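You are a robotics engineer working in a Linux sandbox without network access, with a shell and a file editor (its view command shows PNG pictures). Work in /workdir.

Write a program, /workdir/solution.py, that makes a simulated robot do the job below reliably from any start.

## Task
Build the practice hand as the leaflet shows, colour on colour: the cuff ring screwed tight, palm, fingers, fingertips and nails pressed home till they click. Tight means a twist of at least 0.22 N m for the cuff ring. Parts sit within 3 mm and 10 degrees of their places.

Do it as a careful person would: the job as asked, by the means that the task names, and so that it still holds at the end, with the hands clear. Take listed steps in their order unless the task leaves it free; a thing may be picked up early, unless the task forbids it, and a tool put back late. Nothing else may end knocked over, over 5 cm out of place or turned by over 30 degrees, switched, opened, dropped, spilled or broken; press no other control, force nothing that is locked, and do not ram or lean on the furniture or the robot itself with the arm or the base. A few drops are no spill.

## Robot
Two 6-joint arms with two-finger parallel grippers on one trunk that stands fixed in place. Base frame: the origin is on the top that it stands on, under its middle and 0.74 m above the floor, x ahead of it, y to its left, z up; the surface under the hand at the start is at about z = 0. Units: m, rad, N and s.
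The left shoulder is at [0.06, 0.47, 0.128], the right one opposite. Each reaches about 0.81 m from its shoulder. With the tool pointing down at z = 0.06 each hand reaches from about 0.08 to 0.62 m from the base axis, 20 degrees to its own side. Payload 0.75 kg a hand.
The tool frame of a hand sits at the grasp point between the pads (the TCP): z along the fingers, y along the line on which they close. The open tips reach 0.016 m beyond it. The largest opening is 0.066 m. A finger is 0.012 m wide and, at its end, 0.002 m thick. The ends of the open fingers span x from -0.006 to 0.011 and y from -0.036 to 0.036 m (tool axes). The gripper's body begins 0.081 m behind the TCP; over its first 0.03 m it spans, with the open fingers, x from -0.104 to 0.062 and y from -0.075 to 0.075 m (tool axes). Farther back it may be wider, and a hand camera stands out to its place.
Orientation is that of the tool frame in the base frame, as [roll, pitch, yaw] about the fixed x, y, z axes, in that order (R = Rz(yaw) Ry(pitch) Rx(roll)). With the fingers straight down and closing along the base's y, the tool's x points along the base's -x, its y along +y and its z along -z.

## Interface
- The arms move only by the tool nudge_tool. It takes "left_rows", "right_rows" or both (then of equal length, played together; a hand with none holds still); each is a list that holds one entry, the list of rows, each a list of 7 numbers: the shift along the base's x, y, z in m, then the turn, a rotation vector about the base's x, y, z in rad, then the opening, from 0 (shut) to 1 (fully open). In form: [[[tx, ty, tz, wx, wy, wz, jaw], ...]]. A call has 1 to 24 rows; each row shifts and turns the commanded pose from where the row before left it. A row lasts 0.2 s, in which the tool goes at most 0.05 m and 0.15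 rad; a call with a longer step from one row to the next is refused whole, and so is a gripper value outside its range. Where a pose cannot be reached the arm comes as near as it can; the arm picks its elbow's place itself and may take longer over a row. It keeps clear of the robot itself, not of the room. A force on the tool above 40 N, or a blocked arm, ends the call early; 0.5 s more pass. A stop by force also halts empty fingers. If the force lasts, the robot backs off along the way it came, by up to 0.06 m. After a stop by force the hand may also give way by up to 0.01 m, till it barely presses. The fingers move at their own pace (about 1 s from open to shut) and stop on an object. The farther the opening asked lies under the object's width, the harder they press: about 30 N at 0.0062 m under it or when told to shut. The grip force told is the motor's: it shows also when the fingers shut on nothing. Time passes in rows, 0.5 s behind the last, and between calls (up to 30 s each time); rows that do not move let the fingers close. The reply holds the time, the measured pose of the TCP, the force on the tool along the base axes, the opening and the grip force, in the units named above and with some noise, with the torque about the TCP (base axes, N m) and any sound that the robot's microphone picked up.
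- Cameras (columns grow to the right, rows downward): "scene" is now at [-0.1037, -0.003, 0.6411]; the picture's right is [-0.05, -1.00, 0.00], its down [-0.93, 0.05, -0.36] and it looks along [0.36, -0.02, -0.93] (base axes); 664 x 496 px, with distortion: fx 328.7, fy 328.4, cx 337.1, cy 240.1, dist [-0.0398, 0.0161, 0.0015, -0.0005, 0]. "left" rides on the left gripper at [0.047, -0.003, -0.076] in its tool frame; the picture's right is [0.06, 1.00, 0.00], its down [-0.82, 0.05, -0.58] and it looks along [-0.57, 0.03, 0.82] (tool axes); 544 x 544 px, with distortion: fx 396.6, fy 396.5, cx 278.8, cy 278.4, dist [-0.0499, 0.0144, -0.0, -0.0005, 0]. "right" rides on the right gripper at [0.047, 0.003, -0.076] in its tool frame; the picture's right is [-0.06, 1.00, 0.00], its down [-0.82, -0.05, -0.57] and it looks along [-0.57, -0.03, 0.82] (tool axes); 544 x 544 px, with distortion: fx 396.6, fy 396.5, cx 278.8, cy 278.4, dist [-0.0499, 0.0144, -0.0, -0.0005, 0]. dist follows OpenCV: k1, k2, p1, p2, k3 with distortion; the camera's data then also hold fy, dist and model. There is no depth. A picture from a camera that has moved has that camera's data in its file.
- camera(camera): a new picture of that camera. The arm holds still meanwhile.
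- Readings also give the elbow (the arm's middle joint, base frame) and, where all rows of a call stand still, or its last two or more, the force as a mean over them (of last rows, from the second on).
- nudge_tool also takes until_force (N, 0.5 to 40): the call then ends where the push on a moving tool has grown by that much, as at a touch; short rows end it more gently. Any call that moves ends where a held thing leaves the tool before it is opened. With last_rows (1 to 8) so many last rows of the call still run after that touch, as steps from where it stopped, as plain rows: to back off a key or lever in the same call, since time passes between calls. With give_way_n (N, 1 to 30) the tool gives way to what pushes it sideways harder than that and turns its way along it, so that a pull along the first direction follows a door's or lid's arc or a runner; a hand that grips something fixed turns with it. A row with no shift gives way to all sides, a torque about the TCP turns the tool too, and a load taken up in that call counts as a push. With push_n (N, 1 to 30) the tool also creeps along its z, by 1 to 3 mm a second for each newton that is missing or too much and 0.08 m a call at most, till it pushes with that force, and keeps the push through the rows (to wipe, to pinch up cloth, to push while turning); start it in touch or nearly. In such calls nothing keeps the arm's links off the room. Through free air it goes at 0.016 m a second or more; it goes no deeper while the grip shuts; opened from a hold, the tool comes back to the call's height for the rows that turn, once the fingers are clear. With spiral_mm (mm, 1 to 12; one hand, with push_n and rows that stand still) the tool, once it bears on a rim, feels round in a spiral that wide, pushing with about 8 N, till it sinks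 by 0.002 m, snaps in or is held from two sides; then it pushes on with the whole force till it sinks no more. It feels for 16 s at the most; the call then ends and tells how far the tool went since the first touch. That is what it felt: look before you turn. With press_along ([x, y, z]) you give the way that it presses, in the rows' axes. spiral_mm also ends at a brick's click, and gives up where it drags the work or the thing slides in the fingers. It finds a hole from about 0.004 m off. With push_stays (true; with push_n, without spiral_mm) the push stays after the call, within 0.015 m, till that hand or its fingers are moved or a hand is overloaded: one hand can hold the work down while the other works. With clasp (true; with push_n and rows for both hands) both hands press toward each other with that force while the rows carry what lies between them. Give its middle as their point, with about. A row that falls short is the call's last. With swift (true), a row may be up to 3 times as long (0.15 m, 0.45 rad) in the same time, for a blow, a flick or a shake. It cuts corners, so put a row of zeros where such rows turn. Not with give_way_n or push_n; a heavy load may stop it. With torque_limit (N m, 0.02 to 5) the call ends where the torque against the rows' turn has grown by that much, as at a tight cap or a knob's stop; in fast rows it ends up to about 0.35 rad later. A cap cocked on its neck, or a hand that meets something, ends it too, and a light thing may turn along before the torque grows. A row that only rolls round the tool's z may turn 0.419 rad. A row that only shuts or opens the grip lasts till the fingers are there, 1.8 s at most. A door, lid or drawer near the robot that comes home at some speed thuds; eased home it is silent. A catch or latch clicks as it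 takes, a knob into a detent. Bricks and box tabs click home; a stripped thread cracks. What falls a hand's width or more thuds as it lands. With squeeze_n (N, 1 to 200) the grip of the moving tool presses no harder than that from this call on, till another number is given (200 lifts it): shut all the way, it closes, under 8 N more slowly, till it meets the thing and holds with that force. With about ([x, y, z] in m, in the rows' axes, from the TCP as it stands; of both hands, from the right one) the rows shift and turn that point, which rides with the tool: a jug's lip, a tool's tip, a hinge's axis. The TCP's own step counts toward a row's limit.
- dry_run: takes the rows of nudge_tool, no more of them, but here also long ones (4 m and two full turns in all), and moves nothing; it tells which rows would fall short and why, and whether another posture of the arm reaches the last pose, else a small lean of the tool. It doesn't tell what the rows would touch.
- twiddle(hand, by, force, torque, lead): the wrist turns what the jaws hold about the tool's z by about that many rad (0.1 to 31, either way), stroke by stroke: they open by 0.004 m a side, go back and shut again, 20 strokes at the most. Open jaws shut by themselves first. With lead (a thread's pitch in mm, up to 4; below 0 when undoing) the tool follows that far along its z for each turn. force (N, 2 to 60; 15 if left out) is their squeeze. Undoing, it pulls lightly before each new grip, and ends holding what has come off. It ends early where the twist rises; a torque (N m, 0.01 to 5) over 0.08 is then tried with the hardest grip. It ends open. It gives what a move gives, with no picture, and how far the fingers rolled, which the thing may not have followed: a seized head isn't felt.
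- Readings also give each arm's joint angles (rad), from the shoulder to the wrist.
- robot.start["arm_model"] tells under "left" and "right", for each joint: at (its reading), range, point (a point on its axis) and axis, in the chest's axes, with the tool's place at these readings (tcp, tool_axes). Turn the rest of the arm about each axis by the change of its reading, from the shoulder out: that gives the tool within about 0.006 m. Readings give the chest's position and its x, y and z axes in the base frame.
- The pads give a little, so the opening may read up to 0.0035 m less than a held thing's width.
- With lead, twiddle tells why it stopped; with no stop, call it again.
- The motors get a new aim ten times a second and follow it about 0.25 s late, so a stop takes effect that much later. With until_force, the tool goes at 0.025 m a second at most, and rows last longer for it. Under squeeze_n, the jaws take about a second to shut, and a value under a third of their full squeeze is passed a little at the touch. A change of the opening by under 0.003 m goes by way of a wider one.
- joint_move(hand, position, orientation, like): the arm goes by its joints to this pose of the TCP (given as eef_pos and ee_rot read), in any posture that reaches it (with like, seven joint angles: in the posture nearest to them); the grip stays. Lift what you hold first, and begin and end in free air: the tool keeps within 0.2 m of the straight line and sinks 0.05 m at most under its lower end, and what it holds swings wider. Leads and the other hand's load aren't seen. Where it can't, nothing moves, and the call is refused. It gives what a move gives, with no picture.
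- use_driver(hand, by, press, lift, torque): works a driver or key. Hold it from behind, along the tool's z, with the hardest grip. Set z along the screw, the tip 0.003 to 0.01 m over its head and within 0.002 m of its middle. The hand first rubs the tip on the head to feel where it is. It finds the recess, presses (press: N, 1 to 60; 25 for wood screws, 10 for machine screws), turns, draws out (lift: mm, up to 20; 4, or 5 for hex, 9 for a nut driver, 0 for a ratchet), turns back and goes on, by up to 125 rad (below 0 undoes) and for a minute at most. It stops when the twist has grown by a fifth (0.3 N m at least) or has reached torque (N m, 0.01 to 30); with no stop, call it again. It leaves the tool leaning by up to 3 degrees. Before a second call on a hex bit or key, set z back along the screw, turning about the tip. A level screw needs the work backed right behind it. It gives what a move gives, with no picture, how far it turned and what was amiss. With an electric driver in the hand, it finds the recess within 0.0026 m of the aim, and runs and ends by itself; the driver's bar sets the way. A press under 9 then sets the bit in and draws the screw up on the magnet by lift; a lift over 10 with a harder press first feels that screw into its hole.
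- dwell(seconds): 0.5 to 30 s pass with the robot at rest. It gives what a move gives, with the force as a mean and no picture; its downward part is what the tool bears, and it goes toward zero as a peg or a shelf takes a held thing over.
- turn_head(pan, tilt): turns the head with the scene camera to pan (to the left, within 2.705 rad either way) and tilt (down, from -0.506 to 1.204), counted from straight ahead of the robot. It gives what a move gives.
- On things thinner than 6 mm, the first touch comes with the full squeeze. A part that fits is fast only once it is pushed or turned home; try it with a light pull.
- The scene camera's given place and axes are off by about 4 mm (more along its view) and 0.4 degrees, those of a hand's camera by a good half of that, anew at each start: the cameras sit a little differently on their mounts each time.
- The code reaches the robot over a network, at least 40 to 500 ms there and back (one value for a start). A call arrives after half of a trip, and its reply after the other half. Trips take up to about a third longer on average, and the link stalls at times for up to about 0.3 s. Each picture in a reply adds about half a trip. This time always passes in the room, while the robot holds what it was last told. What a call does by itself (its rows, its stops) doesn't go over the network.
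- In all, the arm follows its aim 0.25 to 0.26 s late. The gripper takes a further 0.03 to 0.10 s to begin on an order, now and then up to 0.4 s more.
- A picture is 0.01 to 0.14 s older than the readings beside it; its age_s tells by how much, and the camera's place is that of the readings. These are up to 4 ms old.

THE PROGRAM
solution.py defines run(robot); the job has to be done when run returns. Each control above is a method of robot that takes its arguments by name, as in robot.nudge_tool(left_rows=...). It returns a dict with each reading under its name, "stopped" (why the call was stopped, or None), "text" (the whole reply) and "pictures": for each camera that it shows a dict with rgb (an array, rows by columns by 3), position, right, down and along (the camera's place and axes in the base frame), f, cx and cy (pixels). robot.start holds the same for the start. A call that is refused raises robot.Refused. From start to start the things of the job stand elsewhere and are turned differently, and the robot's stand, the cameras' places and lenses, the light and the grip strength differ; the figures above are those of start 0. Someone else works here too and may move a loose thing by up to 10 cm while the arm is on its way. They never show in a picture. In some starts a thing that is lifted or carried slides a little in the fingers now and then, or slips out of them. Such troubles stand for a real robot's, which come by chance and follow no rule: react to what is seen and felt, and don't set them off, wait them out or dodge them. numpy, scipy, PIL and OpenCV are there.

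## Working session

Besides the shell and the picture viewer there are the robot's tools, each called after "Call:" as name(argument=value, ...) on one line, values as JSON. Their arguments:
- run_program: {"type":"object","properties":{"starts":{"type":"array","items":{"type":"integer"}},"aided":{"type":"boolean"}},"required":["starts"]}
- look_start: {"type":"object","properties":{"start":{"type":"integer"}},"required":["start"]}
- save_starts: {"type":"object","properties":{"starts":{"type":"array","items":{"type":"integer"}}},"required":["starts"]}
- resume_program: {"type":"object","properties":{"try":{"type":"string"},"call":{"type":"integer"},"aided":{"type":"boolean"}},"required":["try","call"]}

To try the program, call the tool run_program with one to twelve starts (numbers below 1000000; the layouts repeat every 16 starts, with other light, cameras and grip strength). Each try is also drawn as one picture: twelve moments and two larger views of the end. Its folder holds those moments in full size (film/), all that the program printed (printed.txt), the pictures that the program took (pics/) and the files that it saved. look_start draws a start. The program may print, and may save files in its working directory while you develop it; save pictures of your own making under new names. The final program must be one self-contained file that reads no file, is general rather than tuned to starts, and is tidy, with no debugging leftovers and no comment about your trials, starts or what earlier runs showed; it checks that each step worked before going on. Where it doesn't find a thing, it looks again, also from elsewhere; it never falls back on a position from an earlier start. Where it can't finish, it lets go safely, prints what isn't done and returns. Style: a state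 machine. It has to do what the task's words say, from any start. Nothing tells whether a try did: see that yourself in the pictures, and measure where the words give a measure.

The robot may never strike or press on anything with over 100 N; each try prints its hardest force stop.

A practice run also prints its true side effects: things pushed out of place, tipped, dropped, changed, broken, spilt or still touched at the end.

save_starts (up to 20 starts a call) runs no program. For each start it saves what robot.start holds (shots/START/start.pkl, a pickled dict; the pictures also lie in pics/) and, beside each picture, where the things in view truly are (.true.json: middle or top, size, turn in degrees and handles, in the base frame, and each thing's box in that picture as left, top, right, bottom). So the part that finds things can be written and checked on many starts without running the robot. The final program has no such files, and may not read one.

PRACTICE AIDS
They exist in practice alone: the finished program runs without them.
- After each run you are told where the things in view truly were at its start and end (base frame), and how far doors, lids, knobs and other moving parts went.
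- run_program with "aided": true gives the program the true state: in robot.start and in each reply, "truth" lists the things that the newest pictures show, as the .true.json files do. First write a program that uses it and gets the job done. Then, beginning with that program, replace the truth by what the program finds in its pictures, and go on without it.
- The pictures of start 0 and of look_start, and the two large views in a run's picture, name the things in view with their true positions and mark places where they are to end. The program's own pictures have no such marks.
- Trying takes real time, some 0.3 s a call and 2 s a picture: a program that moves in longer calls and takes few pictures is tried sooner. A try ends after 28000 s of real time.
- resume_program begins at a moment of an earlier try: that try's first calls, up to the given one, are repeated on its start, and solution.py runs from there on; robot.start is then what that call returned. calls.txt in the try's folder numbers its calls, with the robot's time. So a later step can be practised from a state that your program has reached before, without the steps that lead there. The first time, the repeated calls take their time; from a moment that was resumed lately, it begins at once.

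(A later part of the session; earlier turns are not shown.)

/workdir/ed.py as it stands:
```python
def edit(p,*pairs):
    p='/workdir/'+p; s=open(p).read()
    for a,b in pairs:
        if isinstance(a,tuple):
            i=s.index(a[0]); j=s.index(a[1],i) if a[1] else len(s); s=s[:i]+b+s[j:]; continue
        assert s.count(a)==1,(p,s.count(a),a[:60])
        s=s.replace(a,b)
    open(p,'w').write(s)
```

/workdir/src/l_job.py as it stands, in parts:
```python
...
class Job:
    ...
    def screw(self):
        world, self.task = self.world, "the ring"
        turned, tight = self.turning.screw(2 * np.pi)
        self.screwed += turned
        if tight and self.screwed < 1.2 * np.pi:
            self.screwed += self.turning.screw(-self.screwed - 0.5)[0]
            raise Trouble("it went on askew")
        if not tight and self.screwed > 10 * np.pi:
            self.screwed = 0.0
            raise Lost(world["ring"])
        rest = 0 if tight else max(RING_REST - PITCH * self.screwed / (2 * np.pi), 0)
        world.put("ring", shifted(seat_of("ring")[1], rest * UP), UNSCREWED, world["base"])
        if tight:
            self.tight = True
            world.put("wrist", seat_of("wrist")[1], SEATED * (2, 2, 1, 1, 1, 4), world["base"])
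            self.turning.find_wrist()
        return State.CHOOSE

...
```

```bash
cd /workdir && sed -n 147,330p src/l_job.py; cat dev.py | head -150
```

```text
    def plan_anew(self, direct):
        handling = self.handling
        move = self.planner.move(handling.thing, self.planner.holding(handling.thing), direct)
        handling.move = move if move.cost < np.inf else self.planner.shedding(handling.thing, handling.move)
        return self.onward()

    def hand_over(self):
        self.handling.hand_over(self.planner.meeting(self.handling.thing, self.handling.move))
        return self.plan_anew(direct=True)

    def carry(self):
        self.handling.carry()
        return State.PUT

    def put(self):
        if self.handling.move.on is None:
            self.handling.set_down()
        else:
            self.handling.insert()
        return State.LET_GO

    def press(self):
        """A click is missing. A part clicks only while it is held itself, so the suspects are pressed in turn."""
        thing = self.world[self.suspects.pop(0)]
        self.task, move = f"the {thing.name}", self.planner.pressing(thing)
        if move.cost > HOPELESS:
            return State.CHOOSE
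        handling = self.handling = Handling(self.world, thing, move)
        handling.approach()
        handling.grasp()
        handling.lower(0)
        handling.press_home()
        return State.LET_GO

    def let_go(self):
        self.setbacks[self.task] += not self.handling.move.final
        self.handling.let_go()
        return State.CHOOSE if self.setbacks[self.task] < PATIENCE else State.FINISH

    def recover(self):
        """Puts down what is still held, frees the hands and takes stock."""
        world, handling = self.world, self.handling
        if handling and handling.arm.held:
            if handling.still_holds() and not handling.aborted:
                if not handling.abort():
                    return State.LET_GO
                return self.plan_anew(direct=False)
            handling.abandon()
        self.handling = None
        for arm in world.arms:
            withdraw(world, arm)
        return State.SURVEY if self.setbacks[self.task] < PATIENCE else State.FINISH

    def inspect(self):
        """All is put on, but a click is missing: either something has come off, or it needs pressing."""
        self.task, self.inspections = "the last look", self.inspections - 1
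        for name in STEPS[-1]:
            if not self.surveyor.confirm(self.world[name]):
                self.doubted += self.world[name].chain()
                raise Trouble("something has come off")
        self.suspects, self.owed = CLICKING[::-1], 0
        return State.CHOOSE

    def finish(self):
        undone = [name for name in PARTS if not self.world.is_seated(name)]
        undone += ["screwing the ring tight"] * (not self.tight) + ["a part has not clicked"] * (self.world.clicks_owed > 0)
        print("Not done: " + ", ".join(undone) if undone else "The hand is built.")
        self.task = "clearing the hands"
        self.setbacks[self.task] += 2 * PATIENCE
        if self.handling and self.handling.arm.held:
            self.handling.abandon()
        for arm in self.world.arms:
            withdraw(self.world, arm)
            park(self.world, arm)
        return State.END


def run(robot):
    Job(robot).run()
"""loads the src pieces into one namespace, with development helpers"""
import glob,pickle,json,os,sys,time
def _load():
    g=globals()
    if not os.path.exists('/workdir/src/a_size.py'): g['DIM']=json.load(open('/workdir/dim.json'))
    for f in sorted(glob.glob('/workdir/src/[a-z]_*.py')): exec(compile(open(f).read(),f,'exec'),g)
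_load()
np.set_printoptions(precision=2,suppress=True,linewidth=220)
from PIL import Image
U=np.array([1e3]*3+[57.3]*3)
def overlay(view,bodies,r=None,centre=None,size=400,label='',flip=True):
    d=Drawing(view,bodies); e=d.edges(2.5)
    im=np.clip(view.rgb,0,255).astype(np.uint8)
    if centre is None: centre=view.size/2
    if r is None: r=view.size.max()/2
    s=size/(2*r); M=np.array([[s,0,size/2-s*centre[0]],[0,s,size/2-s*centre[1]]])
    if flip: M=np.array([[-s,0,size/2+s*centre[0]],[0,-s,size/2+s*centre[1]]])
    im=cv2.warpAffine(im,M,(size,size),flags=cv2.INTER_CUBIC)
    if e is not None and len(e['uv']):
        off,sc=find_edges(view,e,2)
        for uv,o,c in zip(e['uv']@M[:,:2].T+M[:,2],off,sc):
            cv2.circle(im,tuple(int(x) for x in np.round(uv*4)),3,(0,255,0) if c>.15 and abs(o)<1 else (255,0,255),-1,cv2.LINE_AA,2)
    cv2.putText(im,label,(2,12),0,0.42,(255,255,0),1,cv2.LINE_AA)
    return im
def grid(ims,out='/workdir/v/m.png',cols=5):
    ims=list(ims); cols=min(cols,len(ims)); ims+= [np.zeros_like(ims[0])]*(-len(ims)%cols)
    Image.fromarray(np.vstack([np.hstack(ims[i:i+cols]) for i in range(0,len(ims),cols)])).save(out)
def myname(n):
    for k in ('base','wrist','ring','palm'):
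        if k in n: return k
    if 'board' in n or n=='leaflet': return n
    return n.split('-')[0].split()[0]+(' nail' if 'nail' in n else ' tip' if 'tip' in n else ' finger')
def true_pose(t):
    s=shape_of(myname(t['name'])); R=rot_z(t['yaw']*DEG); m=s.middle.copy(); m[2]=0
    return pose(np.r_[t['centre'][:2],t['foot_top_z'][0]+(0.006 if 'nail tip' in t['name'] else 0)]-R@m,R)
def layout(start):
    T={}
    for f in glob.glob(f'/workdir/shots/{start%16}/pics/*.true.json'):
        d=json.load(open(f)); T.update({myname(x['name']):x for x in (d if isinstance(d,list) else d['things'])})
    return T
class Tap:
    """stands in for the robot: counts calls, keeps truth and prints unusual text"""
    def __init__(s,robot): s.r=robot; s.start=robot.start; s.Refused=robot.Refused; s.n=0; s.pics=0; s.truth={}; s.note(robot.start); s.clock=0
    def note(s,r): s.now={myname(t['name']):t for t in r.get('truth',[])}; s.truth.update({myname(t['name']):t for t in r.get('truth',[])}); s.clock=r.get('clock',getattr(s,'clock',0))
    def __getattr__(s,k):
        def f(**kw):
            if s.n>s.__dict__.get('limit',1e9): raise Stop()
            r=getattr(s.r,k)(**kw); s.n+=1; s.pics+=k=='camera'; s.note(r)
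            extra=[l for l in r['text'].split('\n') if l and not l.startswith(('clock','left_','right_','chest','head pan','left joints allow','right joints allow','picture','The picture','stops so far'))]
            if k not in('camera',) and extra: print('   [%d %s]'%(s.n,k),*dict.fromkeys(x.replace('; the commanded pose is now the measured one','; RESET') for x in extra))
            return r
        return f
class Fixed:
    def __init__(s): s.T=np.eye(4)
def shot(s): return pickle.load(open(f'/workdir/shots/{s}/start.pkl','rb'))
def scene_view(pic): return View(pic,Fixed(),camera_pose(pic))
class Dummy:
    def __init__(s,start): s.start=start
def keep(view):
    """a view, frozen, small enough to store"""
    import copy
    v=copy.copy(view); v.masks={}; v.carrier=Fixed(); v.carrier.T=view.carrier.T.copy(); v.rgb=np.clip(view.rgb*200,0,65535).astype(np.uint16); return v
def thaw(v):
    v.rgb=v.rgb.astype(np.float32)/200 if v.rgb.dtype==np.uint16 else v.rgb; return v
def lying_pose(t,roll=0.):
    n=myname(t['name']); s=shape_of(n); R=rot_z(t['yaw']*DEG)@rot_x(t['tilt']*DEG)@rot_z(roll*(n!='palm'))
    return pose(np.array(t['centre'])-R@s.middle,R)
def quiet(): sys.stdout=open('log.txt','w',buffering=1)
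Fixed.chain=lambda s:[s]
Fixed.place=property(lambda s:s.T)
def errors(w,truth):
    out=[]
    for n,t in w.things.items():
        if n in truth and n!='leaflet':
            x=truth[n]; e=(t.middle-x['centre'])*1e3; dy=wrap(heading(t.place[:3,0])-x['yaw']*DEG)/DEG*(n!='ring')
            if x['tilt']>30: dy=0
            out.append((n,e.round(1).tolist(),round(float(dy)),round(tilt_of(t.place)/DEG-x['tilt'])))
    return out
def spy():
    """logs looks and keeps small overlays"""
    look=World.look
    def wrapped(w,view,subjects=(),**k):
        t0=time.time(); arm=view.carrier; before=arm.T; rel=[inv(arm.T)@s.place for s in subjects]
        ok=look(w,view,subjects,**k)
        if subjects:
            print('  look %d %s %s'%(w.robot.n,arm.side[0],'ok' if ok else 'FAIL'),*['|%s m%.2f n%d d%s'%(s.name,s.match,s.seen,np.round(gap(s.place,arm.T@x)*U,1).tolist()) for s,x in zip(subjects,rel)])
            s=subjects[-1]; d=norm(s.middle-view.T[:3,3]); r=float(np.clip(396*.75*norm(s.shape.high-s.shape.low)/d,110,280))
            m=[(b,b.mute,b.match,b.seen) for b in list(w.things.values())]
            for b in subjects: b.mute=False
            im=overlay(view,w.in_sight(view)+[arm.jaws],r=r,centre=view.project(s.middle)[0],size=380,label='%d %s %s'%(w.robot.n,s.name,'' if ok else 'FAIL'))
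            Image.fromarray(im).save('o_%04d.jpg'%w.robot.n,quality=88)
        return ok
    World.look=wrapped
    g=globals(); rec=g['recognise']; rs=g['respin']
    def recognise(w,view,around,blob,names):
        t0=time.time(); x=rec(w,view,around,blob,names); print('  recognise',w.robot.n,blob.point,'%.3f'%blob.size,x and (x.name,round(float(x.score),2),round(tilt_of(x.T)/DEG)),'%.1fs'%(time.time()-t0)); return x
    def respin(w,view,thing,*a):
        x=rs(w,view,thing,*a)
        if x is not None: print('  RESPIN',w.robot.n,thing.name,gap(x,thing.place)*U)
        return x
    g['recognise']=recognise; g['respin']=respin
    sp=g['slid_pose']
    def slid_pose(w,view,thing):
        x=sp(w,view,thing)
        if x is not None: print('  SLID',w.robot.n,thing.name,(gap(x,thing.T)*U).round(1).tolist())
        return x
    g['slid_pose']=slid_pose
def dump(w,name):
    r=w.robot; hold=[w,w.head]+w.arms
    for x in hold: x.robot=None
    pickle.dump((w,r.n,r.truth),open(name,'wb'))
    for x in hold: x.robot=r
def sheet(run,first=0,count=24,cols=6,size=300,pick=None):
    F=sorted(glob.glob(f'/workdir/runs/{run}*/o_*.jpg')); F=[f for f in F if (int(f[-8:-4]) in pick if pick else int(f[-8:-4])>=first)][:count]
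    grid([np.array(Image.open(f).resize((size,size),Image.LANCZOS)) for f in F],cols=cols)
def trace():
    """logs the states and the details of inserting"""
    g=globals()
    for st in State:
        n=st.name.lower()
        if hasattr(Job,n):
            def wrap_(fn,n):
                def f(job):
                    h=job.handling; t0=time.time()
                    print('#%d %s %s %s'%(job.world.robot.n,n.upper(),job.task,desc(h.move) if h and n in('approach','carry') else ''))
                    if n in('choose',): checkpoint(job)
                    return fn(job)
                return f
            setattr(Job,n,wrap_(getattr(Job,n),n))
    def after(cls,n,text):
        fn=getattr(cls,n)
        def f(s,*a,**k):
            r=fn(s,*a,**k); t=text(s,r,*a)
            if t: print('   ',n,t)
            return r
        setattr(cls,n,f)
    def off(h): return '%d off %s F %s w%.1f'%(h.world.robot.n,np.round(gap(inv(h.goal)@h.thing.place,np.eye(4))*U,1).tolist(),h.arm.force.round().tolist(),h.arm.width*1e3)
    for n in ('lower','press','draw_out'): after(Handling,n,lambda h,r,*a:off(h))
    after(Handling,'lift',lambda h,r:'%s in hand %s w%.1f'%(r,np.round(gap(h.thing.T,inv(h.move.hold.pose))*U,1).tolist(),h.arm.width*1e3))
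    after(Arm,'settle',lambda a,r,T,p,*_:'%d %s'%(a.robot.n,np.round((carry(a.T,p)-carry(T,p))*1e3,1).tolist()))
    after(Arm,'roll',lambda a,r,x,*_:'%d %s by %.0f q6 %.0f Tz %.2f F %s z %.1f'%(a.robot.n,r,x/DEG,a.q[5]/DEG,a.torque[2],a.force.round().tolist(),a.T[2,3]*1e3))
    def pushed(a,r,*_):
        h=JOB[0].handling
        return h and a.held and '%s lag %s'%(off(h),np.round((a.aim-a.q-lag_of(a.q)[0]-a.bias)/DEG,1).tolist())
    after(Arm,'push',pushed)
    after(Arm,'grip',lambda a,r,x:x==0 and '%d w%.1f f%.0f'%(a.robot.n,a.width*1e3,a.reply[a.side+'_gripper_force']))
    after(Handling,'touch_ground',lambda h,r:'%s low %.1f'%(np.round(gap(h.thing.place,h.arm.T@inv(h.move.hold.pose))*U,1).tolist(),carry(h.arm.T,jaw_points(.02))[:,2].min()*1e3))
    after(Turning,'screw',lambda s,r,*a:'%.0f %s %s'%(r[0]/DEG,r[1],truth_of(s.world,'ring','base')))
    after(Turning,'move_base',lambda s,r,goal:'left %s %s'%(gap(goal,s.world['base'].place)*U,truth_of(s.world,'base')))
    after(Handling,'let_go',lambda h,r:true_off(h.world,h.thing.name))
```

```bash
cd /workdir && for r in runs/04[3689]_*; do echo -n "$(basename $r): "; grep -h "^    screw" $r/log.txt | awk '{printf "%s/%s ", $2,$3; s+=$2} END {print " = " s}'; done; grep -h "^    screw" runs/049_start1042/log.txt
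```

```text
043_start18: 332/False 332/False 73/True  = 737
043_start20: 332/False 332/False 75/True  = 739
043_start22: 332/False 332/False 71/True  = 735
043_start24: 332/False 333/False 67/True  = 732
043_start26: 332/False 332/False 131/True  = 795
043_start28: 333/False 333/False 86/True  = 752
043_start31: 332/False 332/False 84/True  = 748
043_start33: 332/False 332/False 70/True  = 734
043_start35: 332/False 332/False 86/True  = 750
043_start46: 332/False 333/False 127/True  = 792
046_start1009: 332/False 332/False 73/True  = 737
046_start1010: 332/False 332/False 84/True  = 748
046_start1011: 332/False 332/False 70/True  = 734
046_start1012: 332/False 332/False 71/True  = 735
046_start1017: 332/False 332/False 77/True  = 741
046_start1018: 333/False 333/False 70/True  = 736
046_start1019: 332/False 332/False 70/True  = 734
046_start1020: 332/False 332/False 71/True  = 735
046_start1021: 332/False 332/False 124/True  = 788
046_start1022: 333/False 333/False 69/True  = 735
048_start1024: 332/False 332/False 67/True  = 731
048_start1025: 333/False 332/False 69/True  = 734
048_start1026: 333/False 332/False 69/True  = 734
048_start1027: 332/False 332/False 79/True  = 743
048_start1030: 332/False 332/False 135/True  = 799
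048_start1031: 332/False 333/False 90/True  = 755
048_start1034: 332/False 332/False 75/True  = 739
048_start1037: 332/False 332/False 69/True  = 733
048_start1038: 332/False 332/False 73/True  = 737
048_start1039: 332/False 332/False 84/True  = 748
049_start1041: 333/False 332/False 72/True  = 737
049_start1042: 36/True -65/False 67/False 47/False 43/False 38/True -195/False 333/False 26/True  = 330
049_start1044: 332/False 333/False 72/True  = 737
049_start1045: 333/False 333/False 82/True  = 748
049_start1048: 332/False 332/False 68/True  = 732
049_start1049: 332/False 332/False 77/True  = 741
049_start1050: 333/False 332/False 132/True  = 797
049_start1051: 333/False 333/False 69/True  = 735
049_start1052: 332/False 332/False 70/True  = 734
049_start1053: 332/False 332/False 87/True  = 751
    screw 36 True [('ring', [0.128, 0.052, 0.03], -111.0, 0, [0.023, 0.038]), ('base', [0.128, 0.052, 0.019], 1.0, 0, [0.0, 0.038])]
    screw -65 False [('ring', [0.128, 0.051, 0.031], -46.0, 0, [0.023, 0.038]), ('base', [0.128, 0.052, 0.019], 1.0, 0, [0.0, 0.038])]
    screw 67 False [('ring', [0.128, 0.052, 0.03], -105.0, 0, [0.023, 0.038]), ('base', [0.128, 0.052, 0.019], 2.0, 0, [0.0, 0.038])]
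    screw 47 False [('ring', [0.128, 0.052, 0.03], -148.0, 0, [0.023, 0.038]), ('base', [0.128, 0.052, 0.019], 2.0, 0, [0.0, 0.038])]
    screw 43 False [('ring', [0.127, 0.052, 0.03], 170.0, 0, [0.022, 0.037]), ('base', [0.127, 0.052, 0.019], 1.0, 0, [0.0, 0.038])]
    screw 38 True [('ring', [0.127, 0.052, 0.03], 131.0, 0, [0.022, 0.037]), ('base', [0.127, 0.052, 0.019], 1.0, 0, [0.0, 0.038])]
    screw -195 False [('ring', [0.127, 0.052, 0.031], -35.0, 0, [0.023, 0.038]), ('base', [0.127, 0.052, 0.019], 1.0, 0, [0.0, 0.038])]
    screw 333 False [('ring', [0.127, 0.052, 0.03], -5.0, 0, [0.023, 0.038]), ('base', [0.127, 0.052, 0.019], 1.0, 0, [0.0, 0.038])]
    screw 26 True [('ring', [0.127, 0.052, 0.03], -26.0, 0, [0.023, 0.038]), ('base', [0.127, 0.052, 0.019], 1.0, 0, [0.0, 0.038])]
```

```bash
cd /workdir && python3 - <<'E'
from ed import edit
edit('src/l_job.py',("if tight and self.screwed < 1.2 * np.pi:","if tight and self.screwed < 3 * np.pi:"))
E
python3 lg.py 049_start1052 | sed -n 1,30p; python3 lg.py 049_start1044 | grep -n "purple nail" | head; for r in runs/049_*; do echo $r; grep -v "^ \|^#" $r/log.txt; done
```

```text
#0 READY finding the parts
  RESPIN 10 base [-0.02 -0.03 -0.04 -0.02 -0.06 92.22]
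  RESPIN 41 green tip [  -0.06   -0.57    0.44    0.28    0.05 -151.07]
#77 TURN_BASE finding the parts
    move_base left [ 0.55 -0.4   0.26 -0.04 -0.06 -1.49] [('base',[0.091,-0.229,0.019],-85,0,[0,0.038])]
#94 APPROACH the wrist r 1.4 L24 b0
    lift True in hand [-1.6,0,-2.5,0.2,-0.2,0.2] w33.1
    lower 117 off [-2.1,0.2,11.7,0.1,0.6,0.2] F [-1,4,18] w33.1
    draw_out 119 off [-0.6,-0.4,18.5,0.1,0.2,0.1] F [-1,0,-3] w33.1
    lower 126 off [1.3,-0.2,0.5,0.1,-0.1,-0.2] F [1,-3,14] w33.1
    let_go TRUE wrist [0,-1,0,-1] tilt 0
#132 APPROACH the ring r 6.2 L0 b20
    lift True in hand [0,0.1,-0.7,0,0.3,0.1] w56.3
    lower 161 off [0.6,-0.3,21.6,-0.1,-0.2,-0.1] F [-2,-6,23] w56.3
    draw_out 169 off [2.7,0.2,65.6,0,-0.1,0.3] F [0,0,-4] w56.3
  look 171 r FAIL |ring m0.13 n447
the ring: the ring is not where it was
#171 RECOVER the ring
    draw_out 173 off [0.5,-0.3,66.2,0,-0.2,0.1] F [0,-1,-1] w56.3
  SLID 175 ring [4,0,-3,-1,26.9,-3.9]
  SLID 177 ring [0.4,0,2.7,0,4,0]
    lower 181 off [4.7,0,0.7,0.4,-1.2,-0.3] F [-4,-2,15] w56.3
    let_go TRUE ring [64,244,-19,-138] tilt 0
#186 APPROACH the ring r 5.4 L0 b220
    lift True in hand [-0.8,0.1,-0.5,0.1,0.3,0.1] w56.3
    lower 215 off [-0.1,0.2,4.2,0.3,0,0] F [-1,0,8] w56.3
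    let_go TRUE ring [0,0,4,67] tilt 0
#221 SCREW the ring
#245 SCREW the ring
#268 SCREW the ring
82:#591 APPROACH the purple nail r 0.4 L16 b180
84:the purple nail: the purple nail is not where it was
85:#605 RECOVER the purple nail
87:the purple nail: the right arm was stopped: stopped in row 1 (right hand): the held thing left the tool
88:#606 RECOVER the purple nail
102:#723 APPROACH the purple nail r 14.6 L90 b270 ->(0.01,0.00)
104:  SLID 739 purple nail [-1.4,-0.3,-0.8,3.9,1,-0.5]
106:#739 HAND_OVER the purple nail
109:#776 FINISH the purple nail
runs/049_start1041
The hand is built.
runs/049_start1042
the base: the base is not where it was
the base: the base is not where it was
the base: the base is not where it was
the base: the base is not where it was
the base: the base is not where it was
the base: the base is not where it was
the ring: it went on askew
the ring: it went on askew
the yellow finger: the palm is not where it was
the blue nail: the left arm was stopped: stopped in row 7 (left hand): the held thing left the tool; the commanded pose is now the measured one
the yellow nail: the left arm was stopped: stopped in row 1 (left hand): the force on the tool passed its limit at 40 N (the readings are from after the stop); the commanded pose is now the measured one
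runs/049_start1044
the purple tip: the purple tip is not where it was
the purple nail: the purple nail is not where it was
the purple nail: the right arm was stopped: stopped in row 1 (right hand): the held thing left the tool; the commanded pose is now the measured one
The hand is built.
runs/049_start1045
The hand is built.
runs/049_start1048
The hand is built.
runs/049_start1049
The hand is built.
runs/049_start1050
The hand is built.
runs/049_start1051
The hand is built.
runs/049_start1052
the ring: the ring is not where it was
The hand is built.
runs/049_start1053
the blue finger: the blue finger is not where it was
The hand is built.
```

```bash
cd /workdir && python3 build.py /tmp/check_solution.py && cat solution.py && cp -r src old/src_1415
```

```text
undefined set()
unused {None, 'choose', 'inspect', 'ready', 'survey', 'recover', '__getitem__', 'finish', 'shift_board', 'turn_base'}
set only set()
attrs? set()
3360 lines; long: 0
import sys; sys.path.insert(0,'/workdir')
import dev
def run(robot): dev.drive(robot,calls=1400)
```

Call:
run_program(starts=[1042,1056,1059,1060,1061,1062,1063,1067,1070,1074], aided=true)

```text
start 1042: the program ran to its end; ended at 1235 s after 860 calls; force stops 0; side effects: none; picture: runs/050_start1042/film.png
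truly, at the start (base frame, m): practice hand base middle [0.128, 0.052, 0.019], turned 1.0 degrees; wrist piece middle [0.248, 0.138, 0.025], turned 176.0 degrees; cuff ring middle [0.342, 0.307, 0.008], turned -101.0 degrees; palm piece middle [0.01, 0.251, 0.055], turned 69.0 degrees; red-banded finger middle [0.231, -0.282, 0.019], turned 123.0 degrees; red-banded fingertip middle [0.262, -0.235, 0.018], turned 112.0 degrees; red nail tip middle [0.165, 0.259, 0.03], turned 87.0 degrees; yellow-banded finger middle [0.096, -0.228, 0.035], turned -65.0 degrees; yellow-banded fingertip middle [0.014, -0.135, 0.02], turned 50.0 degrees; yellow nail tip middle [0.169, 0.355, 0.03], turned 87.0 degrees; green-banded finger middle [0.029, 0.109, 0.027], turned 41.0 degrees; green-banded fingertip middle [0.169, -0.037, 0.022], turned -103.0 degrees; green nail tip middle [0.162, 0.211, 0.03], turned 87.0 degrees; blue-banded finger middle [0.266, 0.069, 0.026], turned 66.0 degrees; blue-banded fingertip middle [0.251, -0.114, 0.021], turned -71.0 degrees; blue nail tip middle [0.16, 0.164, 0.03], turned 87.0 degrees
truly, at the end (base frame, m): practice hand base middle [0.129, 0.054, 0.019], turned 17.0 degrees; wrist piece middle [0.129, 0.054, 0.05], turned 16.0 degrees; cuff ring middle [0.129, 0.054, 0.026], turned 55.0 degrees; palm piece middle [0.113, 0.051, 0.117], turned 17.0 degrees; red-banded finger middle [0.063, 0.034, 0.131], turned 17.0 degrees; red-banded fingertip middle [0.061, 0.034, 0.159], turned 17.0 degrees; red nail tip middle [0.063, 0.027, 0.173], turned 17.0 degrees; yellow-banded finger middle [0.094, 0.044, 0.183], turned 16.0 degrees; yellow-banded fingertip middle [0.092, 0.043, 0.219], turned 17.0 degrees; yellow nail tip middle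 [0.094, 0.037, 0.234], turned 15.0 degrees; green-banded finger middle [0.118, 0.051, 0.189], turned 17.0 degrees; green-banded fingertip middle [0.118, 0.051, 0.229], turned 16.0 degrees; green nail tip middle [0.119, 0.045, 0.247], turned 14.0 degrees; blue-banded finger middle [0.142, 0.058, 0.184], turned 17.0 degrees; blue-banded fingertip middle [0.144, 0.058, 0.221], turned 17.0 degrees; blue nail tip middle [0.145, 0.053, 0.238], turned 17.0 degrees
 seated 18 owed 0 tight True {'the wrist': 2, 'the ring': 0, 'the palm': 0, 'the purple finger': 0, 'the red finger': 0, 'the green finger': 0, 'the blue finger': 0, 'the yellow finger': 0, 'the purple tip': 0, 'the blue tip': 0, 'the green tip': 0, 'the red tip': 0, 'the yellow tip': 0, 'the purple nail': 0, 'the green nail': 0, 'the blue nail': 0, 'the yellow nail': 0, 'the red nail': 0, 'clearing the hands': 28} 860 calls 1552 s

start 1056: the program ran to its end; ended at 1123 s after 789 calls; force stops 0; side effects: none; picture: runs/050_start1056/film.png
truly, at the start (base frame, m): practice hand base middle [0.161, -0.006, 0.019], turned 76.0 degrees; wrist piece middle [0.105, 0.125, 0.025], turned 120.0 degrees; cuff ring middle [0.31, -0.044, 0.008], turned 93.0 degrees; palm piece middle [0.065, -0.289, 0.055], turned -166.0 degrees; red-banded finger middle [0.054, 0.218, 0.019], turned 170.0 degrees; red-banded fingertip middle [0.148, 0.193, 0.018], turned -58.0 degrees; red nail tip middle [0.229, -0.234, 0.03], turned -88.0 degrees; yellow-banded finger middle [0.263, 0.134, 0.035], turned 67.0 degrees; yellow-banded fingertip middle [0.199, 0.234, 0.03], turned -155.0 degrees; yellow nail tip middle [0.232, -0.33, 0.03], turned -88.0 degrees; green-banded finger middle [0.35, 0.019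, 0.027], turned 103.0 degrees; green-banded fingertip middle [0.348, 0.207, 0.022], turned 138.0 degrees; green nail tip middle [0.228, -0.186, 0.03], turned -88.0 degrees; blue-banded finger middle [0.373, 0.389, 0.026], turned 104.0 degrees; blue-banded fingertip middle [0.351, 0.058, 0.021], turned 96.0 degrees; blue nail tip middle [0.226, -0.138, 0.03], turned -88.0 degrees
truly, at the end (base frame, m): practice hand base middle [0.158, -0.005, 0.019], turned 13.0 degrees; wrist piece middle [0.158, -0.005, 0.05], turned 13.0 degrees; cuff ring middle [0.158, -0.005, 0.026], turned -54.0 degrees; palm piece middle [0.142, -0.008, 0.117], turned 13.0 degrees; red-banded finger middle [0.091, -0.02, 0.131], turned 13.0 degrees; red-banded fingertip middle [0.089, -0.021, 0.159], turned 13.0 degrees; red nail tip middle [0.091, -0.027, 0.173], turned 13.0 degrees; yellow-banded finger middle [0.123, -0.013, 0.183], turned 13.0 degrees; yellow-banded fingertip middle [0.12, -0.014, 0.219], turned 11.0 degrees; yellow nail tip middle [0.122, -0.02, 0.234], turned 14.0 degrees; green-banded finger middle [0.148, -0.008, 0.189], turned 13.0 degrees; green-banded fingertip middle [0.147, -0.008, 0.229], turned 12.0 degrees; green nail tip middle [0.148, -0.014, 0.246], turned 12.0 degrees; blue-banded finger middle [0.172, -0.002, 0.184], turned 12.0 degrees; blue-banded fingertip middle [0.173, -0.002, 0.221], turned 11.0 degrees; blue nail tip middle [0.175, -0.007, 0.237], turned 12.0 degrees
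 seated 18 owed 0 tight True {'the wrist': 0, 'the ring': 0, 'the palm': 0, 'the purple finger': 0, 'the green finger': 0, 'the blue finger': 0, 'the yellow finger': 0, 'the red finger': 0, 'the purple tip': 0, 'the yellow tip': 0, 'the green tip': 0, 'the blue tip': 0, 'the red tip': 0, 'the purple nail': 2, 'the blue nail': 0, 'the green nail': 0, 'the yellow nail': 0, 'the red nail': 0, 'clearing the hands': 28} 789 calls 1495 s

start 1059: the program ran to its end; ended at 2439 s after 1401 calls; force stops 0; side effects: none; picture: runs/050_start1059/film.png
truly, at the start (base frame, m): practice hand base middle [0.272, 0.008, 0.019], turned -141.0 degrees; wrist piece middle [0.145, 0.127, 0.025], turned 6.0 degrees; cuff ring middle [0.156, -0.235, 0.008], turned 127.0 degrees; palm piece middle [0.228, -0.476, 0.055], turned 117.0 degrees; red-banded finger middle [0.469, 0.326, 0.019], turned -142.0 degrees; red-banded fingertip middle [0.354, 0.22, 0.018], turned 85.0 degrees; red nail tip middle [0.229, -0.23, 0.03], turned -90.0 degrees; yellow-banded finger middle [0.018, 0.294, 0.025], turned -117.0 degrees; yellow-banded fingertip middle [-0.004, 0.186, 0.02], turned 48.0 degrees; yellow nail tip middle [0.23, -0.326, 0.03], turned -90.0 degrees; green-banded finger middle [0.339, 0.259, 0.009], turned 83.0 degrees; green-banded fingertip middle [0.105, 0.256, 0.022], turned 88.0 degrees; green nail tip middle [0.23, -0.182, 0.03], turned -90.0 degrees; blue-banded finger middle [0.362, 0.408, 0.026], turned -139.0 degrees; blue-banded fingertip middle [0.283, 0.421, 0.021], turned -31.0 degrees; blue nail tip middle [0.23, -0.134, 0.03], turned -90.0 degrees
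truly, at the end (base frame, m): practice hand base middle [0.269, 0.007, 0.019], turned -84.0 degrees; wrist piece middle [0.269, 0.007, 0.05], turned -85.0 degrees; cuff ring middle [0.269, 0.007, 0.026], turned 17.0 degrees; palm piece middle [0.268, 0.023, 0.117], turned -84.0 degrees; red-banded finger middle [0.262, 0.075, 0.131], turned -84.0 degrees; red-banded fingertip middle [0.262, 0.078, 0.159], turned -86.0 degrees; red nail tip middle [0.228, -0.14, 0.047], turned -110.0 degrees; yellow-banded finger middle [0.265, 0.043, 0.183], turned -85.0 degrees; yellow-banded fingertip middle [0.265, 0.045, 0.219], turned -85.0 degrees; yellow nail tip middle [0.259, 0.044, 0.235], turned -82.0 degrees; green-banded finger middle [0.268, 0.018, 0.189], turned -84.0 degrees; green-banded fingertip middle [0.268, 0.018, 0.229], turned -83.0 degrees; green nail tip middle [0.261, 0.017, 0.247], turned -84.0 degrees; blue-banded finger middle [0.27, -0.007, 0.184], turned -84.0 degrees; blue-banded fingertip middle [0.27, -0.009, 0.221], turned -85.0 degrees; blue nail tip middle [0.265, -0.009, 0.237], turned -84.0 degrees
stopped seated 17 owed 0 tight True {'the wrist': 0, 'the ring': 0, 'the palm': 0, 'the purple finger': 0, 'the blue finger': 0, 'the yellow finger': 0, 'the red finger': 0, 'the green finger': 1, 'the purple tip': 0, 'the blue tip': 0, 'the green tip': 0, 'the yellow tip': 0, 'the red tip': 0, 'the yellow nail': 0, 'the purple nail': 0, 'the blue nail': 4, 'the green nail': 1, 'the red nail': 3, 'finding the red nail': 6} 1401 calls 2640 s

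start 1060: the program ran to its end; ended at 1531 s after 791 calls; force stops 0; side effects: none; picture: runs/050_start1060/film.png
truly, at the start (base frame, m): practice hand base middle [0.225, -0.026, 0.019], turned 4.0 degrees; wrist piece middle [0.056, 0.197, 0.025], turned 24.0 degrees; cuff ring middle [0.03, -0.125, 0.008], turned -166.0 degrees; palm piece middle [0.36, -0.161, 0.055], turned 85.0 degrees; red-banded finger middle [0.37, 0.229, 0.019], turned -7.0 degrees; red-banded fingertip middle [0.291, 0.223, 0.028], turned -101.0 degrees; red nail tip middle [0.216, -0.295, 0.03], turned -89.0 degrees; yellow-banded finger middle [0.162, 0.073, 0.025], turned -55.0 degrees; yellow-banded fingertip middle [0.083, 0.291, 0.02], turned -168.0 degrees; yellow nail tip middle [0.218, -0.391, 0.03], turned -89.0 degrees; green-banded finger middle [0.279, 0.09, 0.027], turned 35.0 degrees; green-banded fingertip middle [0.373, 0.073, 0.022], turned -144.0 degrees; green nail tip middle [0.216, -0.247, 0.03], turned -89.0 degrees; blue-banded finger middle [0.352, -0.071, 0.026], turned 156.0 degrees; blue-banded fingertip middle [0.323, 0.316, 0.008], turned -80.0 degrees; blue nail tip middle [0.215, -0.199, 0.03], turned -89.0 degrees
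truly, at the end (base frame, m): practice hand base middle [0.225, -0.028, 0.019], turned -30.0 degrees; wrist piece middle [0.226, -0.028, 0.05], turned -30.0 degrees; cuff ring middle [0.225, -0.028, 0.026], turned 178.0 degrees; palm piece middle [0.213, -0.019, 0.117], turned -30.0 degrees; red-banded finger middle [0.166, 0.006, 0.131], turned -30.0 degrees; red-banded fingertip middle [0.164, 0.008, 0.159], turned -30.0 degrees; red nail tip middle [0.216, -0.295, 0.03], turned -89.0 degrees; yellow-banded finger middle [0.194, -0.009, 0.183], turned -30.0 degrees; yellow-banded fingertip middle [0.192, -0.008, 0.219], turned -30.0 degrees; yellow nail tip middle [0.218, -0.391, 0.03], turned -89.0 degrees; green-banded finger middle [0.216, -0.022, 0.189], turned -30.0 degrees; green-banded fingertip middle [0.216, -0.022, 0.229], turned -30.0 degrees; green nail tip middle [0.216, -0.247, 0.03], turned -89.0 degrees; blue-banded finger middle [0.238, -0.035, 0.184], turned -30.0 degrees; blue-banded fingertip middle [0.356, 0.076, 0.008], turned 172.0 degrees; blue nail tip middle [0.215, -0.199, 0.03], turned -89.0 degrees
 seated 12 owed 0 tight True {'the wrist': 0, 'the ring': 0, 'the palm': 0, 'the purple finger': 0, 'the red finger': 0, 'the blue finger': 0, 'the yellow finger': 0, 'the green finger': 0, 'the purple tip': 1, 'the blue tip': 14.5, 'the green tip': 0, 'the yellow tip': 2, 'the red tip': 0, 'clearing the hands': 28} 791 calls 1809 s

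start 1061: the program ran to its end; ended at 1109 s after 746 calls; force stops 0; side effects: none; picture: runs/050_start1061/film.png
truly, at the start (base frame, m): practice hand base middle [0.136, 0.022, 0.019], turned 178.0 degrees; wrist piece middle [0.053, -0.121, 0.025], turned 52.0 degrees; cuff ring middle [0.026, -0.284, 0.008], turned -57.0 degrees; palm piece middle [0.336, -0.271, 0.055], turned -82.0 degrees; red-banded finger middle [0.108, 0.216, 0.019], turned -59.0 degrees; red-banded fingertip middle [0.286, -0.074, 0.018], turned -18.0 degrees; red nail tip middle [0.187, -0.235, 0.03], turned -90.0 degrees; yellow-banded finger middle [0.382, 0.058, 0.025], turned 143.0 degrees; yellow-banded fingertip middle [0.376, 0.213, 0.02], turned 166.0 degrees; yellow nail tip middle [0.187, -0.331, 0.03], turned -90.0 degrees; green-banded finger middle [0.179, 0.418, 0.027], turned -124.0 degrees; green-banded fingertip middle [0.257, 0.198, 0.032], turned -41.0 degrees; green nail tip middle [0.187, -0.187, 0.03], turned -90.0 degrees; blue-banded finger middle [0.127, -0.08, 0.026], turned -23.0 degrees; blue-banded fingertip middle [0.193, 0.151, 0.03], turned 141.0 degrees; blue nail tip middle [0.187, -0.139, 0.03], turned -90.0 degrees
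truly, at the end (base frame, m): practice hand base middle [0.137, 0.022, 0.019], turned 34.0 degrees; wrist piece middle [0.137, 0.022, 0.05], turned 33.0 degrees; cuff ring middle [0.137, 0.022, 0.026], turned 103.0 degrees; palm piece middle [0.123, 0.015, 0.117], turned 33.0 degrees; red-banded finger middle [0.08, -0.015, 0.131], turned 33.0 degrees; red-banded fingertip middle [0.077, -0.017, 0.159], turned 33.0 degrees; red nail tip middle [0.082, -0.022, 0.172], turned 33.0 degrees; yellow-banded finger middle [0.106, 0.002, 0.183], turned 33.0 degrees; yellow-banded fingertip middle [0.104, 0.001, 0.219], turned 32.0 degrees; yellow nail tip middle [0.108, -0.003, 0.235], turned 34.0 degrees; green-banded finger middle [0.128, 0.016, 0.189], turned 33.0 degrees; green-banded fingertip middle [0.127, 0.016, 0.229], turned 33.0 degrees; green nail tip middle [0.131, 0.011, 0.246], turned 33.0 degrees; blue-banded finger middle [0.149, 0.03, 0.184], turned 33.0 degrees; blue-banded fingertip middle [0.15, 0.031, 0.221], turned 35.0 degrees; blue nail tip middle [0.152, 0.026, 0.237], turned 34.0 degrees
 seated 18 owed 0 tight True {'the wrist': 0, 'the ring': 0, 'the palm': 0, 'the purple finger': 0, 'the green finger': 0, 'the blue finger': 0, 'the yellow finger': 0, 'the red finger': 0, 'the purple tip': 0, 'the blue tip': 0, 'the yellow tip': 0, 'the green tip': 0, 'the red tip': 0, 'the purple nail': 0, 'the blue nail': 0, 'the green nail': 0, 'the yellow nail': 0, 'the red nail': 0, 'clearing the hands': 28} 746 calls 1390 s

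start 1062: the program ran to its end; ended at 1096 s after 755 calls; force stops 0; side effects: none; picture: runs/050_start1062/film.png
truly, at the start (base frame, m): practice hand base middle [0.197, 0.04, 0.019], turned -90.0 degrees; wrist piece middle [0.014, 0.193, 0.025], turned -1.0 degrees; cuff ring middle [0.096, 0.151, 0.008], turned -80.0 degrees; palm piece middle [0.133, -0.238, 0.055], turned -86.0 degrees; red-banded finger middle [0.115, 0.228, 0.019], turned 162.0 degrees; red-banded fingertip middle [0.329, 0.003, 0.018], turned 134.0 degrees; red nail tip middle [0.248, -0.211, 0.03], turned -75.0 degrees; yellow-banded finger middle [0.319, 0.206, 0.035], turned 55.0 degrees; yellow-banded fingertip middle [0.306, 0.465, 0.02], turned -65.0 degrees; yellow nail tip middle [0.273, -0.304, 0.03], turned -75.0 degrees; green-banded finger middle [0.274, 0.158, 0.037], turned 179.0 degrees; green-banded fingertip middle [0.383, 0.465, 0.022], turned 41.0 degrees; green nail tip middle [0.236, -0.165, 0.03], turned -75.0 degrees; blue-banded finger middle [0.296, 0.252, 0.036], turned 39.0 degrees; blue-banded fingertip middle [0.317, 0.097, 0.021], turned -8.0 degrees; blue nail tip middle [0.224, -0.118, 0.03], turned -75.0 degrees
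truly, at the end (base frame, m): practice hand base middle [0.195, 0.041, 0.019], turned 48.0 degrees; wrist piece middle [0.195, 0.041, 0.05], turned 48.0 degrees; cuff ring middle [0.195, 0.041, 0.026], turned 129.0 degrees; palm piece middle [0.184, 0.03, 0.117], turned 48.0 degrees; red-banded finger middle [0.15, -0.01, 0.131], turned 49.0 degrees; red-banded fingertip middle [0.148, -0.012, 0.159], turned 50.0 degrees; red nail tip middle [0.154, -0.016, 0.173], turned 51.0 degrees; yellow-banded finger middle [0.171, 0.014, 0.183], turned 48.0 degrees; yellow-banded fingertip middle [0.17, 0.012, 0.219], turned 48.0 degrees; yellow nail tip middle [0.174, 0.009, 0.234], turned 49.0 degrees; green-banded finger middle [0.188, 0.033, 0.189], turned 49.0 degrees; green-banded fingertip middle [0.188, 0.032, 0.229], turned 48.0 degrees; green nail tip middle [0.192, 0.028, 0.246], turned 48.0 degrees; blue-banded finger middle [0.205, 0.052, 0.184], turned 48.0 degrees; blue-banded fingertip middle [0.206, 0.053, 0.221], turned 48.0 degrees; blue nail tip middle [0.21, 0.049, 0.237], turned 48.0 degrees
 seated 18 owed 0 tight True {'the wrist': 0, 'the ring': 0, 'the palm': 0, 'the purple finger': 0, 'the blue finger': 0, 'the yellow finger': 0, 'the green finger': 0, 'the red finger': 0, 'the purple tip': 0, 'the blue tip': 0, 'the yellow tip': 0, 'the green tip': 0, 'the red tip': 0, 'the purple nail': 0, 'the blue nail': 0, 'the green nail': 0, 'the yellow nail': 0, 'the red nail': 0, 'clearing the hands': 28} 755 calls 1421 s

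start 1063: the program ran to its end; ended at 1498 s after 801 calls; force stops 0; side effects: none; picture: runs/050_start1063/film.png
truly, at the start (base frame, m): practice hand base middle [0.17, 0.015, 0.019], turned -103.0 degrees; wrist piece middle [0.089, 0.23, 0.025], turned -47.0 degrees; cuff ring middle [0.077, -0.324, 0.008], turned -176.0 degrees; palm piece middle [0.384, -0.288, 0.065], turned -103.0 degrees; red-banded finger middle [0.386, 0.089, 0.019], turned -110.0 degrees; red-banded fingertip middle [0.402, 0.192, 0.018], turned -19.0 degrees; red nail tip middle [0.301, -0.268, 0.03], turned -80.0 degrees; yellow-banded finger middle [0.088, 0.15, 0.025], turned 56.0 degrees; yellow-banded fingertip middle [0.031, -0.069, 0.02], turned 37.0 degrees; yellow nail tip middle [0.319, -0.362, 0.03], turned -80.0 degrees; green-banded finger middle [0.057, 0.335, 0.027], turned 59.0 degrees; green-banded fingertip middle [0.33, 0.106, 0.022], turned 163.0 degrees; green nail tip middle [0.293, -0.221, 0.03], turned -80.0 degrees; blue-banded finger middle [0.283, -0.02, 0.026], turned -26.0 degrees; blue-banded fingertip middle [0.37, -0.039, 0.021], turned 165.0 degrees; blue nail tip middle [0.285, -0.173, 0.03], turned -80.0 degrees
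truly, at the end (base frame, m): practice hand base middle [0.225, 0.032, 0.019], turned 50.0 degrees; wrist piece middle [0.225, 0.032, 0.05], turned 50.0 degrees; cuff ring middle [0.225, 0.032, 0.026], turned -59.0 degrees; palm piece middle [0.214, 0.021, 0.117], turned 50.0 degrees; red-banded finger middle [0.182, -0.02, 0.131], turned 50.0 degrees; red-banded fingertip middle [0.18, -0.022, 0.159], turned 50.0 degrees; red nail tip middle [0.184, -0.027, 0.172], turned 49.0 degrees; yellow-banded finger middle [0.202, 0.004, 0.183], turned 50.0 degrees; yellow-banded fingertip middle [0.201, 0.003, 0.219], turned 50.0 degrees; yellow nail tip middle [0.205, -0.001, 0.234], turned 49.0 degrees; green-banded finger middle [0.218, 0.024, 0.189], turned 50.0 degrees; green-banded fingertip middle [0.218, 0.023, 0.229], turned 50.0 degrees; green nail tip middle [0.222, 0.019, 0.246], turned 51.0 degrees; blue-banded finger middle [0.234, 0.043, 0.184], turned 50.0 degrees; blue-banded fingertip middle [0.235, 0.044, 0.221], turned 51.0 degrees; blue nail tip middle [0.239, 0.04, 0.237], turned 51.0 degrees
 seated 18 owed 0 tight True {'the wrist': 0, 'the ring': 0, 'the palm': 0, 'the blue finger': 0, 'the purple finger': 0, 'the green finger': 0, 'the yellow finger': 0, 'the red finger': 0, 'the purple tip': 0, 'the blue tip': 0, 'the yellow tip': 0, 'the green tip': 0, 'the red tip': 0, 'the purple nail': 0, 'the blue nail': 0, 'the green nail': 0, 'the yellow nail': 0, 'the red nail': 0, 'clearing the hands': 28} 801 calls 1684 s

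start 1067: the program ran to its end; ended at 1073 s after 753 calls; force stops 0; side effects: none; picture: runs/050_start1067/film.png
truly, at the start (base frame, m): practice hand base middle [0.21, -0.086, 0.019], turned -89.0 degrees; wrist piece middle [0.084, 0.143, 0.025], turned 101.0 degrees; cuff ring middle [0.111, -0.294, 0.008], turned -179.0 degrees; palm piece middle [0.406, -0.345, 0.013], turned -137.0 degrees; red-banded finger middle [0.322, -0.143, 0.019], turned -125.0 degrees; red-banded fingertip middle [0.421, 0.235, 0.018], turned 45.0 degrees; red nail tip middle [0.244, -0.317, 0.03], turned -93.0 degrees; yellow-banded finger middle [0.414, 0.294, 0.025], turned -93.0 degrees; yellow-banded fingertip middle [0.367, 0.04, 0.02], turned 71.0 degrees; yellow nail tip middle [0.239, -0.413, 0.03], turned -93.0 degrees; green-banded finger middle [0.153, 0.019, 0.027], turned 98.0 degrees; green-banded fingertip middle [0.177, 0.116, 0.032], turned 38.0 degrees; green nail tip middle [0.247, -0.269, 0.03], turned -93.0 degrees; blue-banded finger middle [0.287, 0.31, 0.036], turned -164.0 degrees; blue-banded fingertip middle [0.089, -0.027, 0.021], turned 5.0 degrees; blue nail tip middle [0.25, -0.221, 0.03], turned -93.0 degrees
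truly, at the end (base frame, m): practice hand base middle [0.208, -0.089, 0.019], turned -31.0 degrees; wrist piece middle [0.208, -0.089, 0.05], turned -30.0 degrees; cuff ring middle [0.208, -0.089, 0.026], turned -42.0 degrees; palm piece middle [0.195, -0.08, 0.117], turned -30.0 degrees; red-banded finger middle [0.15, -0.054, 0.131], turned -30.0 degrees; red-banded fingertip middle [0.147, -0.053, 0.159], turned -30.0 degrees; red nail tip middle [0.144, -0.058, 0.173], turned -30.0 degrees; yellow-banded finger middle [0.177, -0.07, 0.183], turned -31.0 degrees; yellow-banded fingertip middle [0.175, -0.069, 0.219], turned -30.0 degrees; yellow nail tip middle [0.173, -0.074, 0.234], turned -31.0 degrees; green-banded finger middle [0.199, -0.083, 0.189], turned -30.0 degrees; green-banded fingertip middle [0.198, -0.083, 0.229], turned -31.0 degrees; green nail tip middle [0.195, -0.088, 0.247], turned -30.0 degrees; blue-banded finger middle [0.221, -0.096, 0.184], turned -31.0 degrees; blue-banded fingertip middle [0.222, -0.096, 0.221], turned -28.0 degrees; blue nail tip middle [0.219, -0.101, 0.238], turned -28.0 degrees
 seated 18 owed 0 tight True {'the wrist': 0, 'the ring': 0, 'the palm': 0, 'the purple finger': 0, 'the blue finger': 0, 'the green finger': 0, 'the yellow finger': 0, 'the red finger': 0, 'the purple tip': 0, 'the green tip': 0, 'the blue tip': 1, 'the yellow tip': 0, 'the red tip': 0, 'the purple nail': 0, 'the green nail': 0, 'the blue nail': 0, 'the yellow nail': 0, 'the red nail': 0, 'clearing the hands': 28} 753 calls 1338 s

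start 1070: the program ran to its end; ended at 1582 s after 986 calls; force stops 0; side effects: none; picture: runs/050_start1070/film.png
truly, at the start (base frame, m): practice hand base middle [0.229, -0.015, 0.019], turned -87.0 degrees; wrist piece middle [0.017, 0.242, 0.025], turned 124.0 degrees; cuff ring middle [0.063, -0.283, 0.008], turned -13.0 degrees; palm piece middle [0.289, -0.287, 0.055], turned 49.0 degrees; red-banded finger middle [0.121, 0.047, 0.019], turned 84.0 degrees; red-banded fingertip middle [0.286, 0.156, 0.028], turned -65.0 degrees; red nail tip middle [0.156, -0.28, 0.03], turned -94.0 degrees; yellow-banded finger middle [0.179, 0.108, 0.025], turned 150.0 degrees; yellow-banded fingertip middle [0.165, 0.212, 0.008], turned 90.0 degrees; yellow nail tip middle [0.15, -0.375, 0.03], turned -94.0 degrees; green-banded finger middle [0.344, 0.092, 0.027], turned 177.0 degrees; green-banded fingertip middle [0.336, 0.432, 0.022], turned -109.0 degrees; green nail tip middle [0.16, -0.232, 0.03], turned -94.0 degrees; blue-banded finger middle [0.298, 0.078, 0.026], turned -153.0 degrees; blue-banded fingertip middle [0.058, 0.085, 0.021], turned 126.0 degrees; blue nail tip middle [0.164, -0.184, 0.03], turned -94.0 degrees
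truly, at the end (base frame, m): practice hand base middle [0.228, -0.019, 0.019], turned 48.0 degrees; wrist piece middle [0.228, -0.019, 0.05], turned 48.0 degrees; cuff ring middle [0.228, -0.019, 0.026], turned -54.0 degrees; palm piece middle [0.216, -0.03, 0.117], turned 48.0 degrees; red-banded finger middle [0.182, -0.069, 0.131], turned 48.0 degrees; red-banded fingertip middle [0.18, -0.071, 0.159], turned 47.0 degrees; red nail tip middle [0.185, -0.075, 0.173], turned 46.0 degrees; yellow-banded finger middle [0.203, -0.046, 0.183], turned 47.0 degrees; yellow-banded fingertip middle [0.202, -0.047, 0.219], turned 48.0 degrees; yellow nail tip middle [0.206, -0.051, 0.234], turned 48.0 degrees; green-banded finger middle [0.22, -0.027, 0.189], turned 48.0 degrees; green-banded fingertip middle [0.22, -0.027, 0.229], turned 47.0 degrees; green nail tip middle [0.225, -0.031, 0.246], turned 47.0 degrees; blue-banded finger middle [0.237, -0.008, 0.184], turned 48.0 degrees; blue-banded fingertip middle [0.238, -0.007, 0.221], turned 47.0 degrees; blue nail tip middle [0.242, -0.011, 0.238], turned 47.0 degrees
 seated 18 owed 0 tight True {'the wrist': 0, 'the ring': 0, 'the palm': 0, 'the purple finger': 0, 'the red finger': 0, 'the yellow finger': 0, 'the green finger': 0, 'the blue finger': 0, 'the purple tip': 0, 'the yellow tip': 2.5, 'the green tip': 0, 'the blue tip': 0, 'the red tip': 0, 'the purple nail': 0, 'the blue nail': 2, 'the green nail': 0, 'the yellow nail': 0, 'the red nail': 0, 'clearing the hands': 28} 986 calls 1868 s

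start 1074: the program ran to its end; ended at 1105 s after 808 calls; force stops 0; side effects: none; picture: runs/050_start1074/film.png
truly, at the start (base frame, m): practice hand base middle [0.128, 0.052, 0.019], turned 1.0 degrees; wrist piece middle [0.248, 0.138, 0.025], turned 176.0 degrees; cuff ring middle [0.342, 0.307, 0.008], turned -101.0 degrees; palm piece middle [0.01, 0.251, 0.055], turned 69.0 degrees; red-banded finger middle [0.231, -0.282, 0.019], turned 123.0 degrees; red-banded fingertip middle [0.262, -0.235, 0.018], turned 112.0 degrees; red nail tip middle [0.165, 0.259, 0.03], turned 87.0 degrees; yellow-banded finger middle [0.096, -0.228, 0.035], turned -65.0 degrees; yellow-banded fingertip middle [0.014, -0.135, 0.02], turned 50.0 degrees; yellow nail tip middle [0.169, 0.355, 0.03], turned 87.0 degrees; green-banded finger middle [0.029, 0.109, 0.027], turned 41.0 degrees; green-banded fingertip middle [0.169, -0.037, 0.022], turned -103.0 degrees; green nail tip middle [0.162, 0.211, 0.03], turned 87.0 degrees; blue-banded finger middle [0.266, 0.069, 0.026], turned 66.0 degrees; blue-banded fingertip middle [0.251, -0.114, 0.021], turned -71.0 degrees; blue nail tip middle [0.16, 0.164, 0.03], turned 87.0 degrees
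truly, at the end (base frame, m): practice hand base middle [0.129, 0.052, 0.019], turned 18.0 degrees; wrist piece middle [0.129, 0.051, 0.05], turned 16.0 degrees; cuff ring middle [0.129, 0.052, 0.026], turned -79.0 degrees; palm piece middle [0.113, 0.048, 0.117], turned 16.0 degrees; red-banded finger middle [0.063, 0.033, 0.131], turned 16.0 degrees; red-banded fingertip middle [0.06, 0.032, 0.159], turned 15.0 degrees; red nail tip middle [0.062, 0.025, 0.172], turned 17.0 degrees; yellow-banded finger middle [0.094, 0.042, 0.183], turned 16.0 degrees; yellow-banded fingertip middle [0.092, 0.041, 0.219], turned 15.0 degrees; yellow nail tip middle [0.093, 0.035, 0.235], turned 14.0 degrees; green-banded finger middle [0.118, 0.049, 0.189], turned 16.0 degrees; green-banded fingertip middle [0.118, 0.048, 0.229], turned 14.0 degrees; green nail tip middle [0.118, 0.043, 0.246], turned 13.0 degrees; blue-banded finger middle [0.142, 0.055, 0.184], turned 16.0 degrees; blue-banded fingertip middle [0.143, 0.056, 0.221], turned 13.0 degrees; blue nail tip middle [0.145, 0.05, 0.237], turned 13.0 degrees
 seated 18 owed 0 tight True {'the wrist': 0, 'the ring': 0, 'the palm': 0, 'the purple finger': 0, 'the red finger': 0, 'the green finger': 0, 'the blue finger': 0, 'the yellow finger': 0, 'the purple tip': 0, 'the red tip': 0, 'the blue tip': 0, 'the green tip': 0, 'the yellow tip': 0, 'the purple nail': 0, 'the green nail': 0, 'the blue nail': 0, 'the yellow nail': 0, 'the red nail': 0, 'clearing the hands': 28} 808 calls 1511 s
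```

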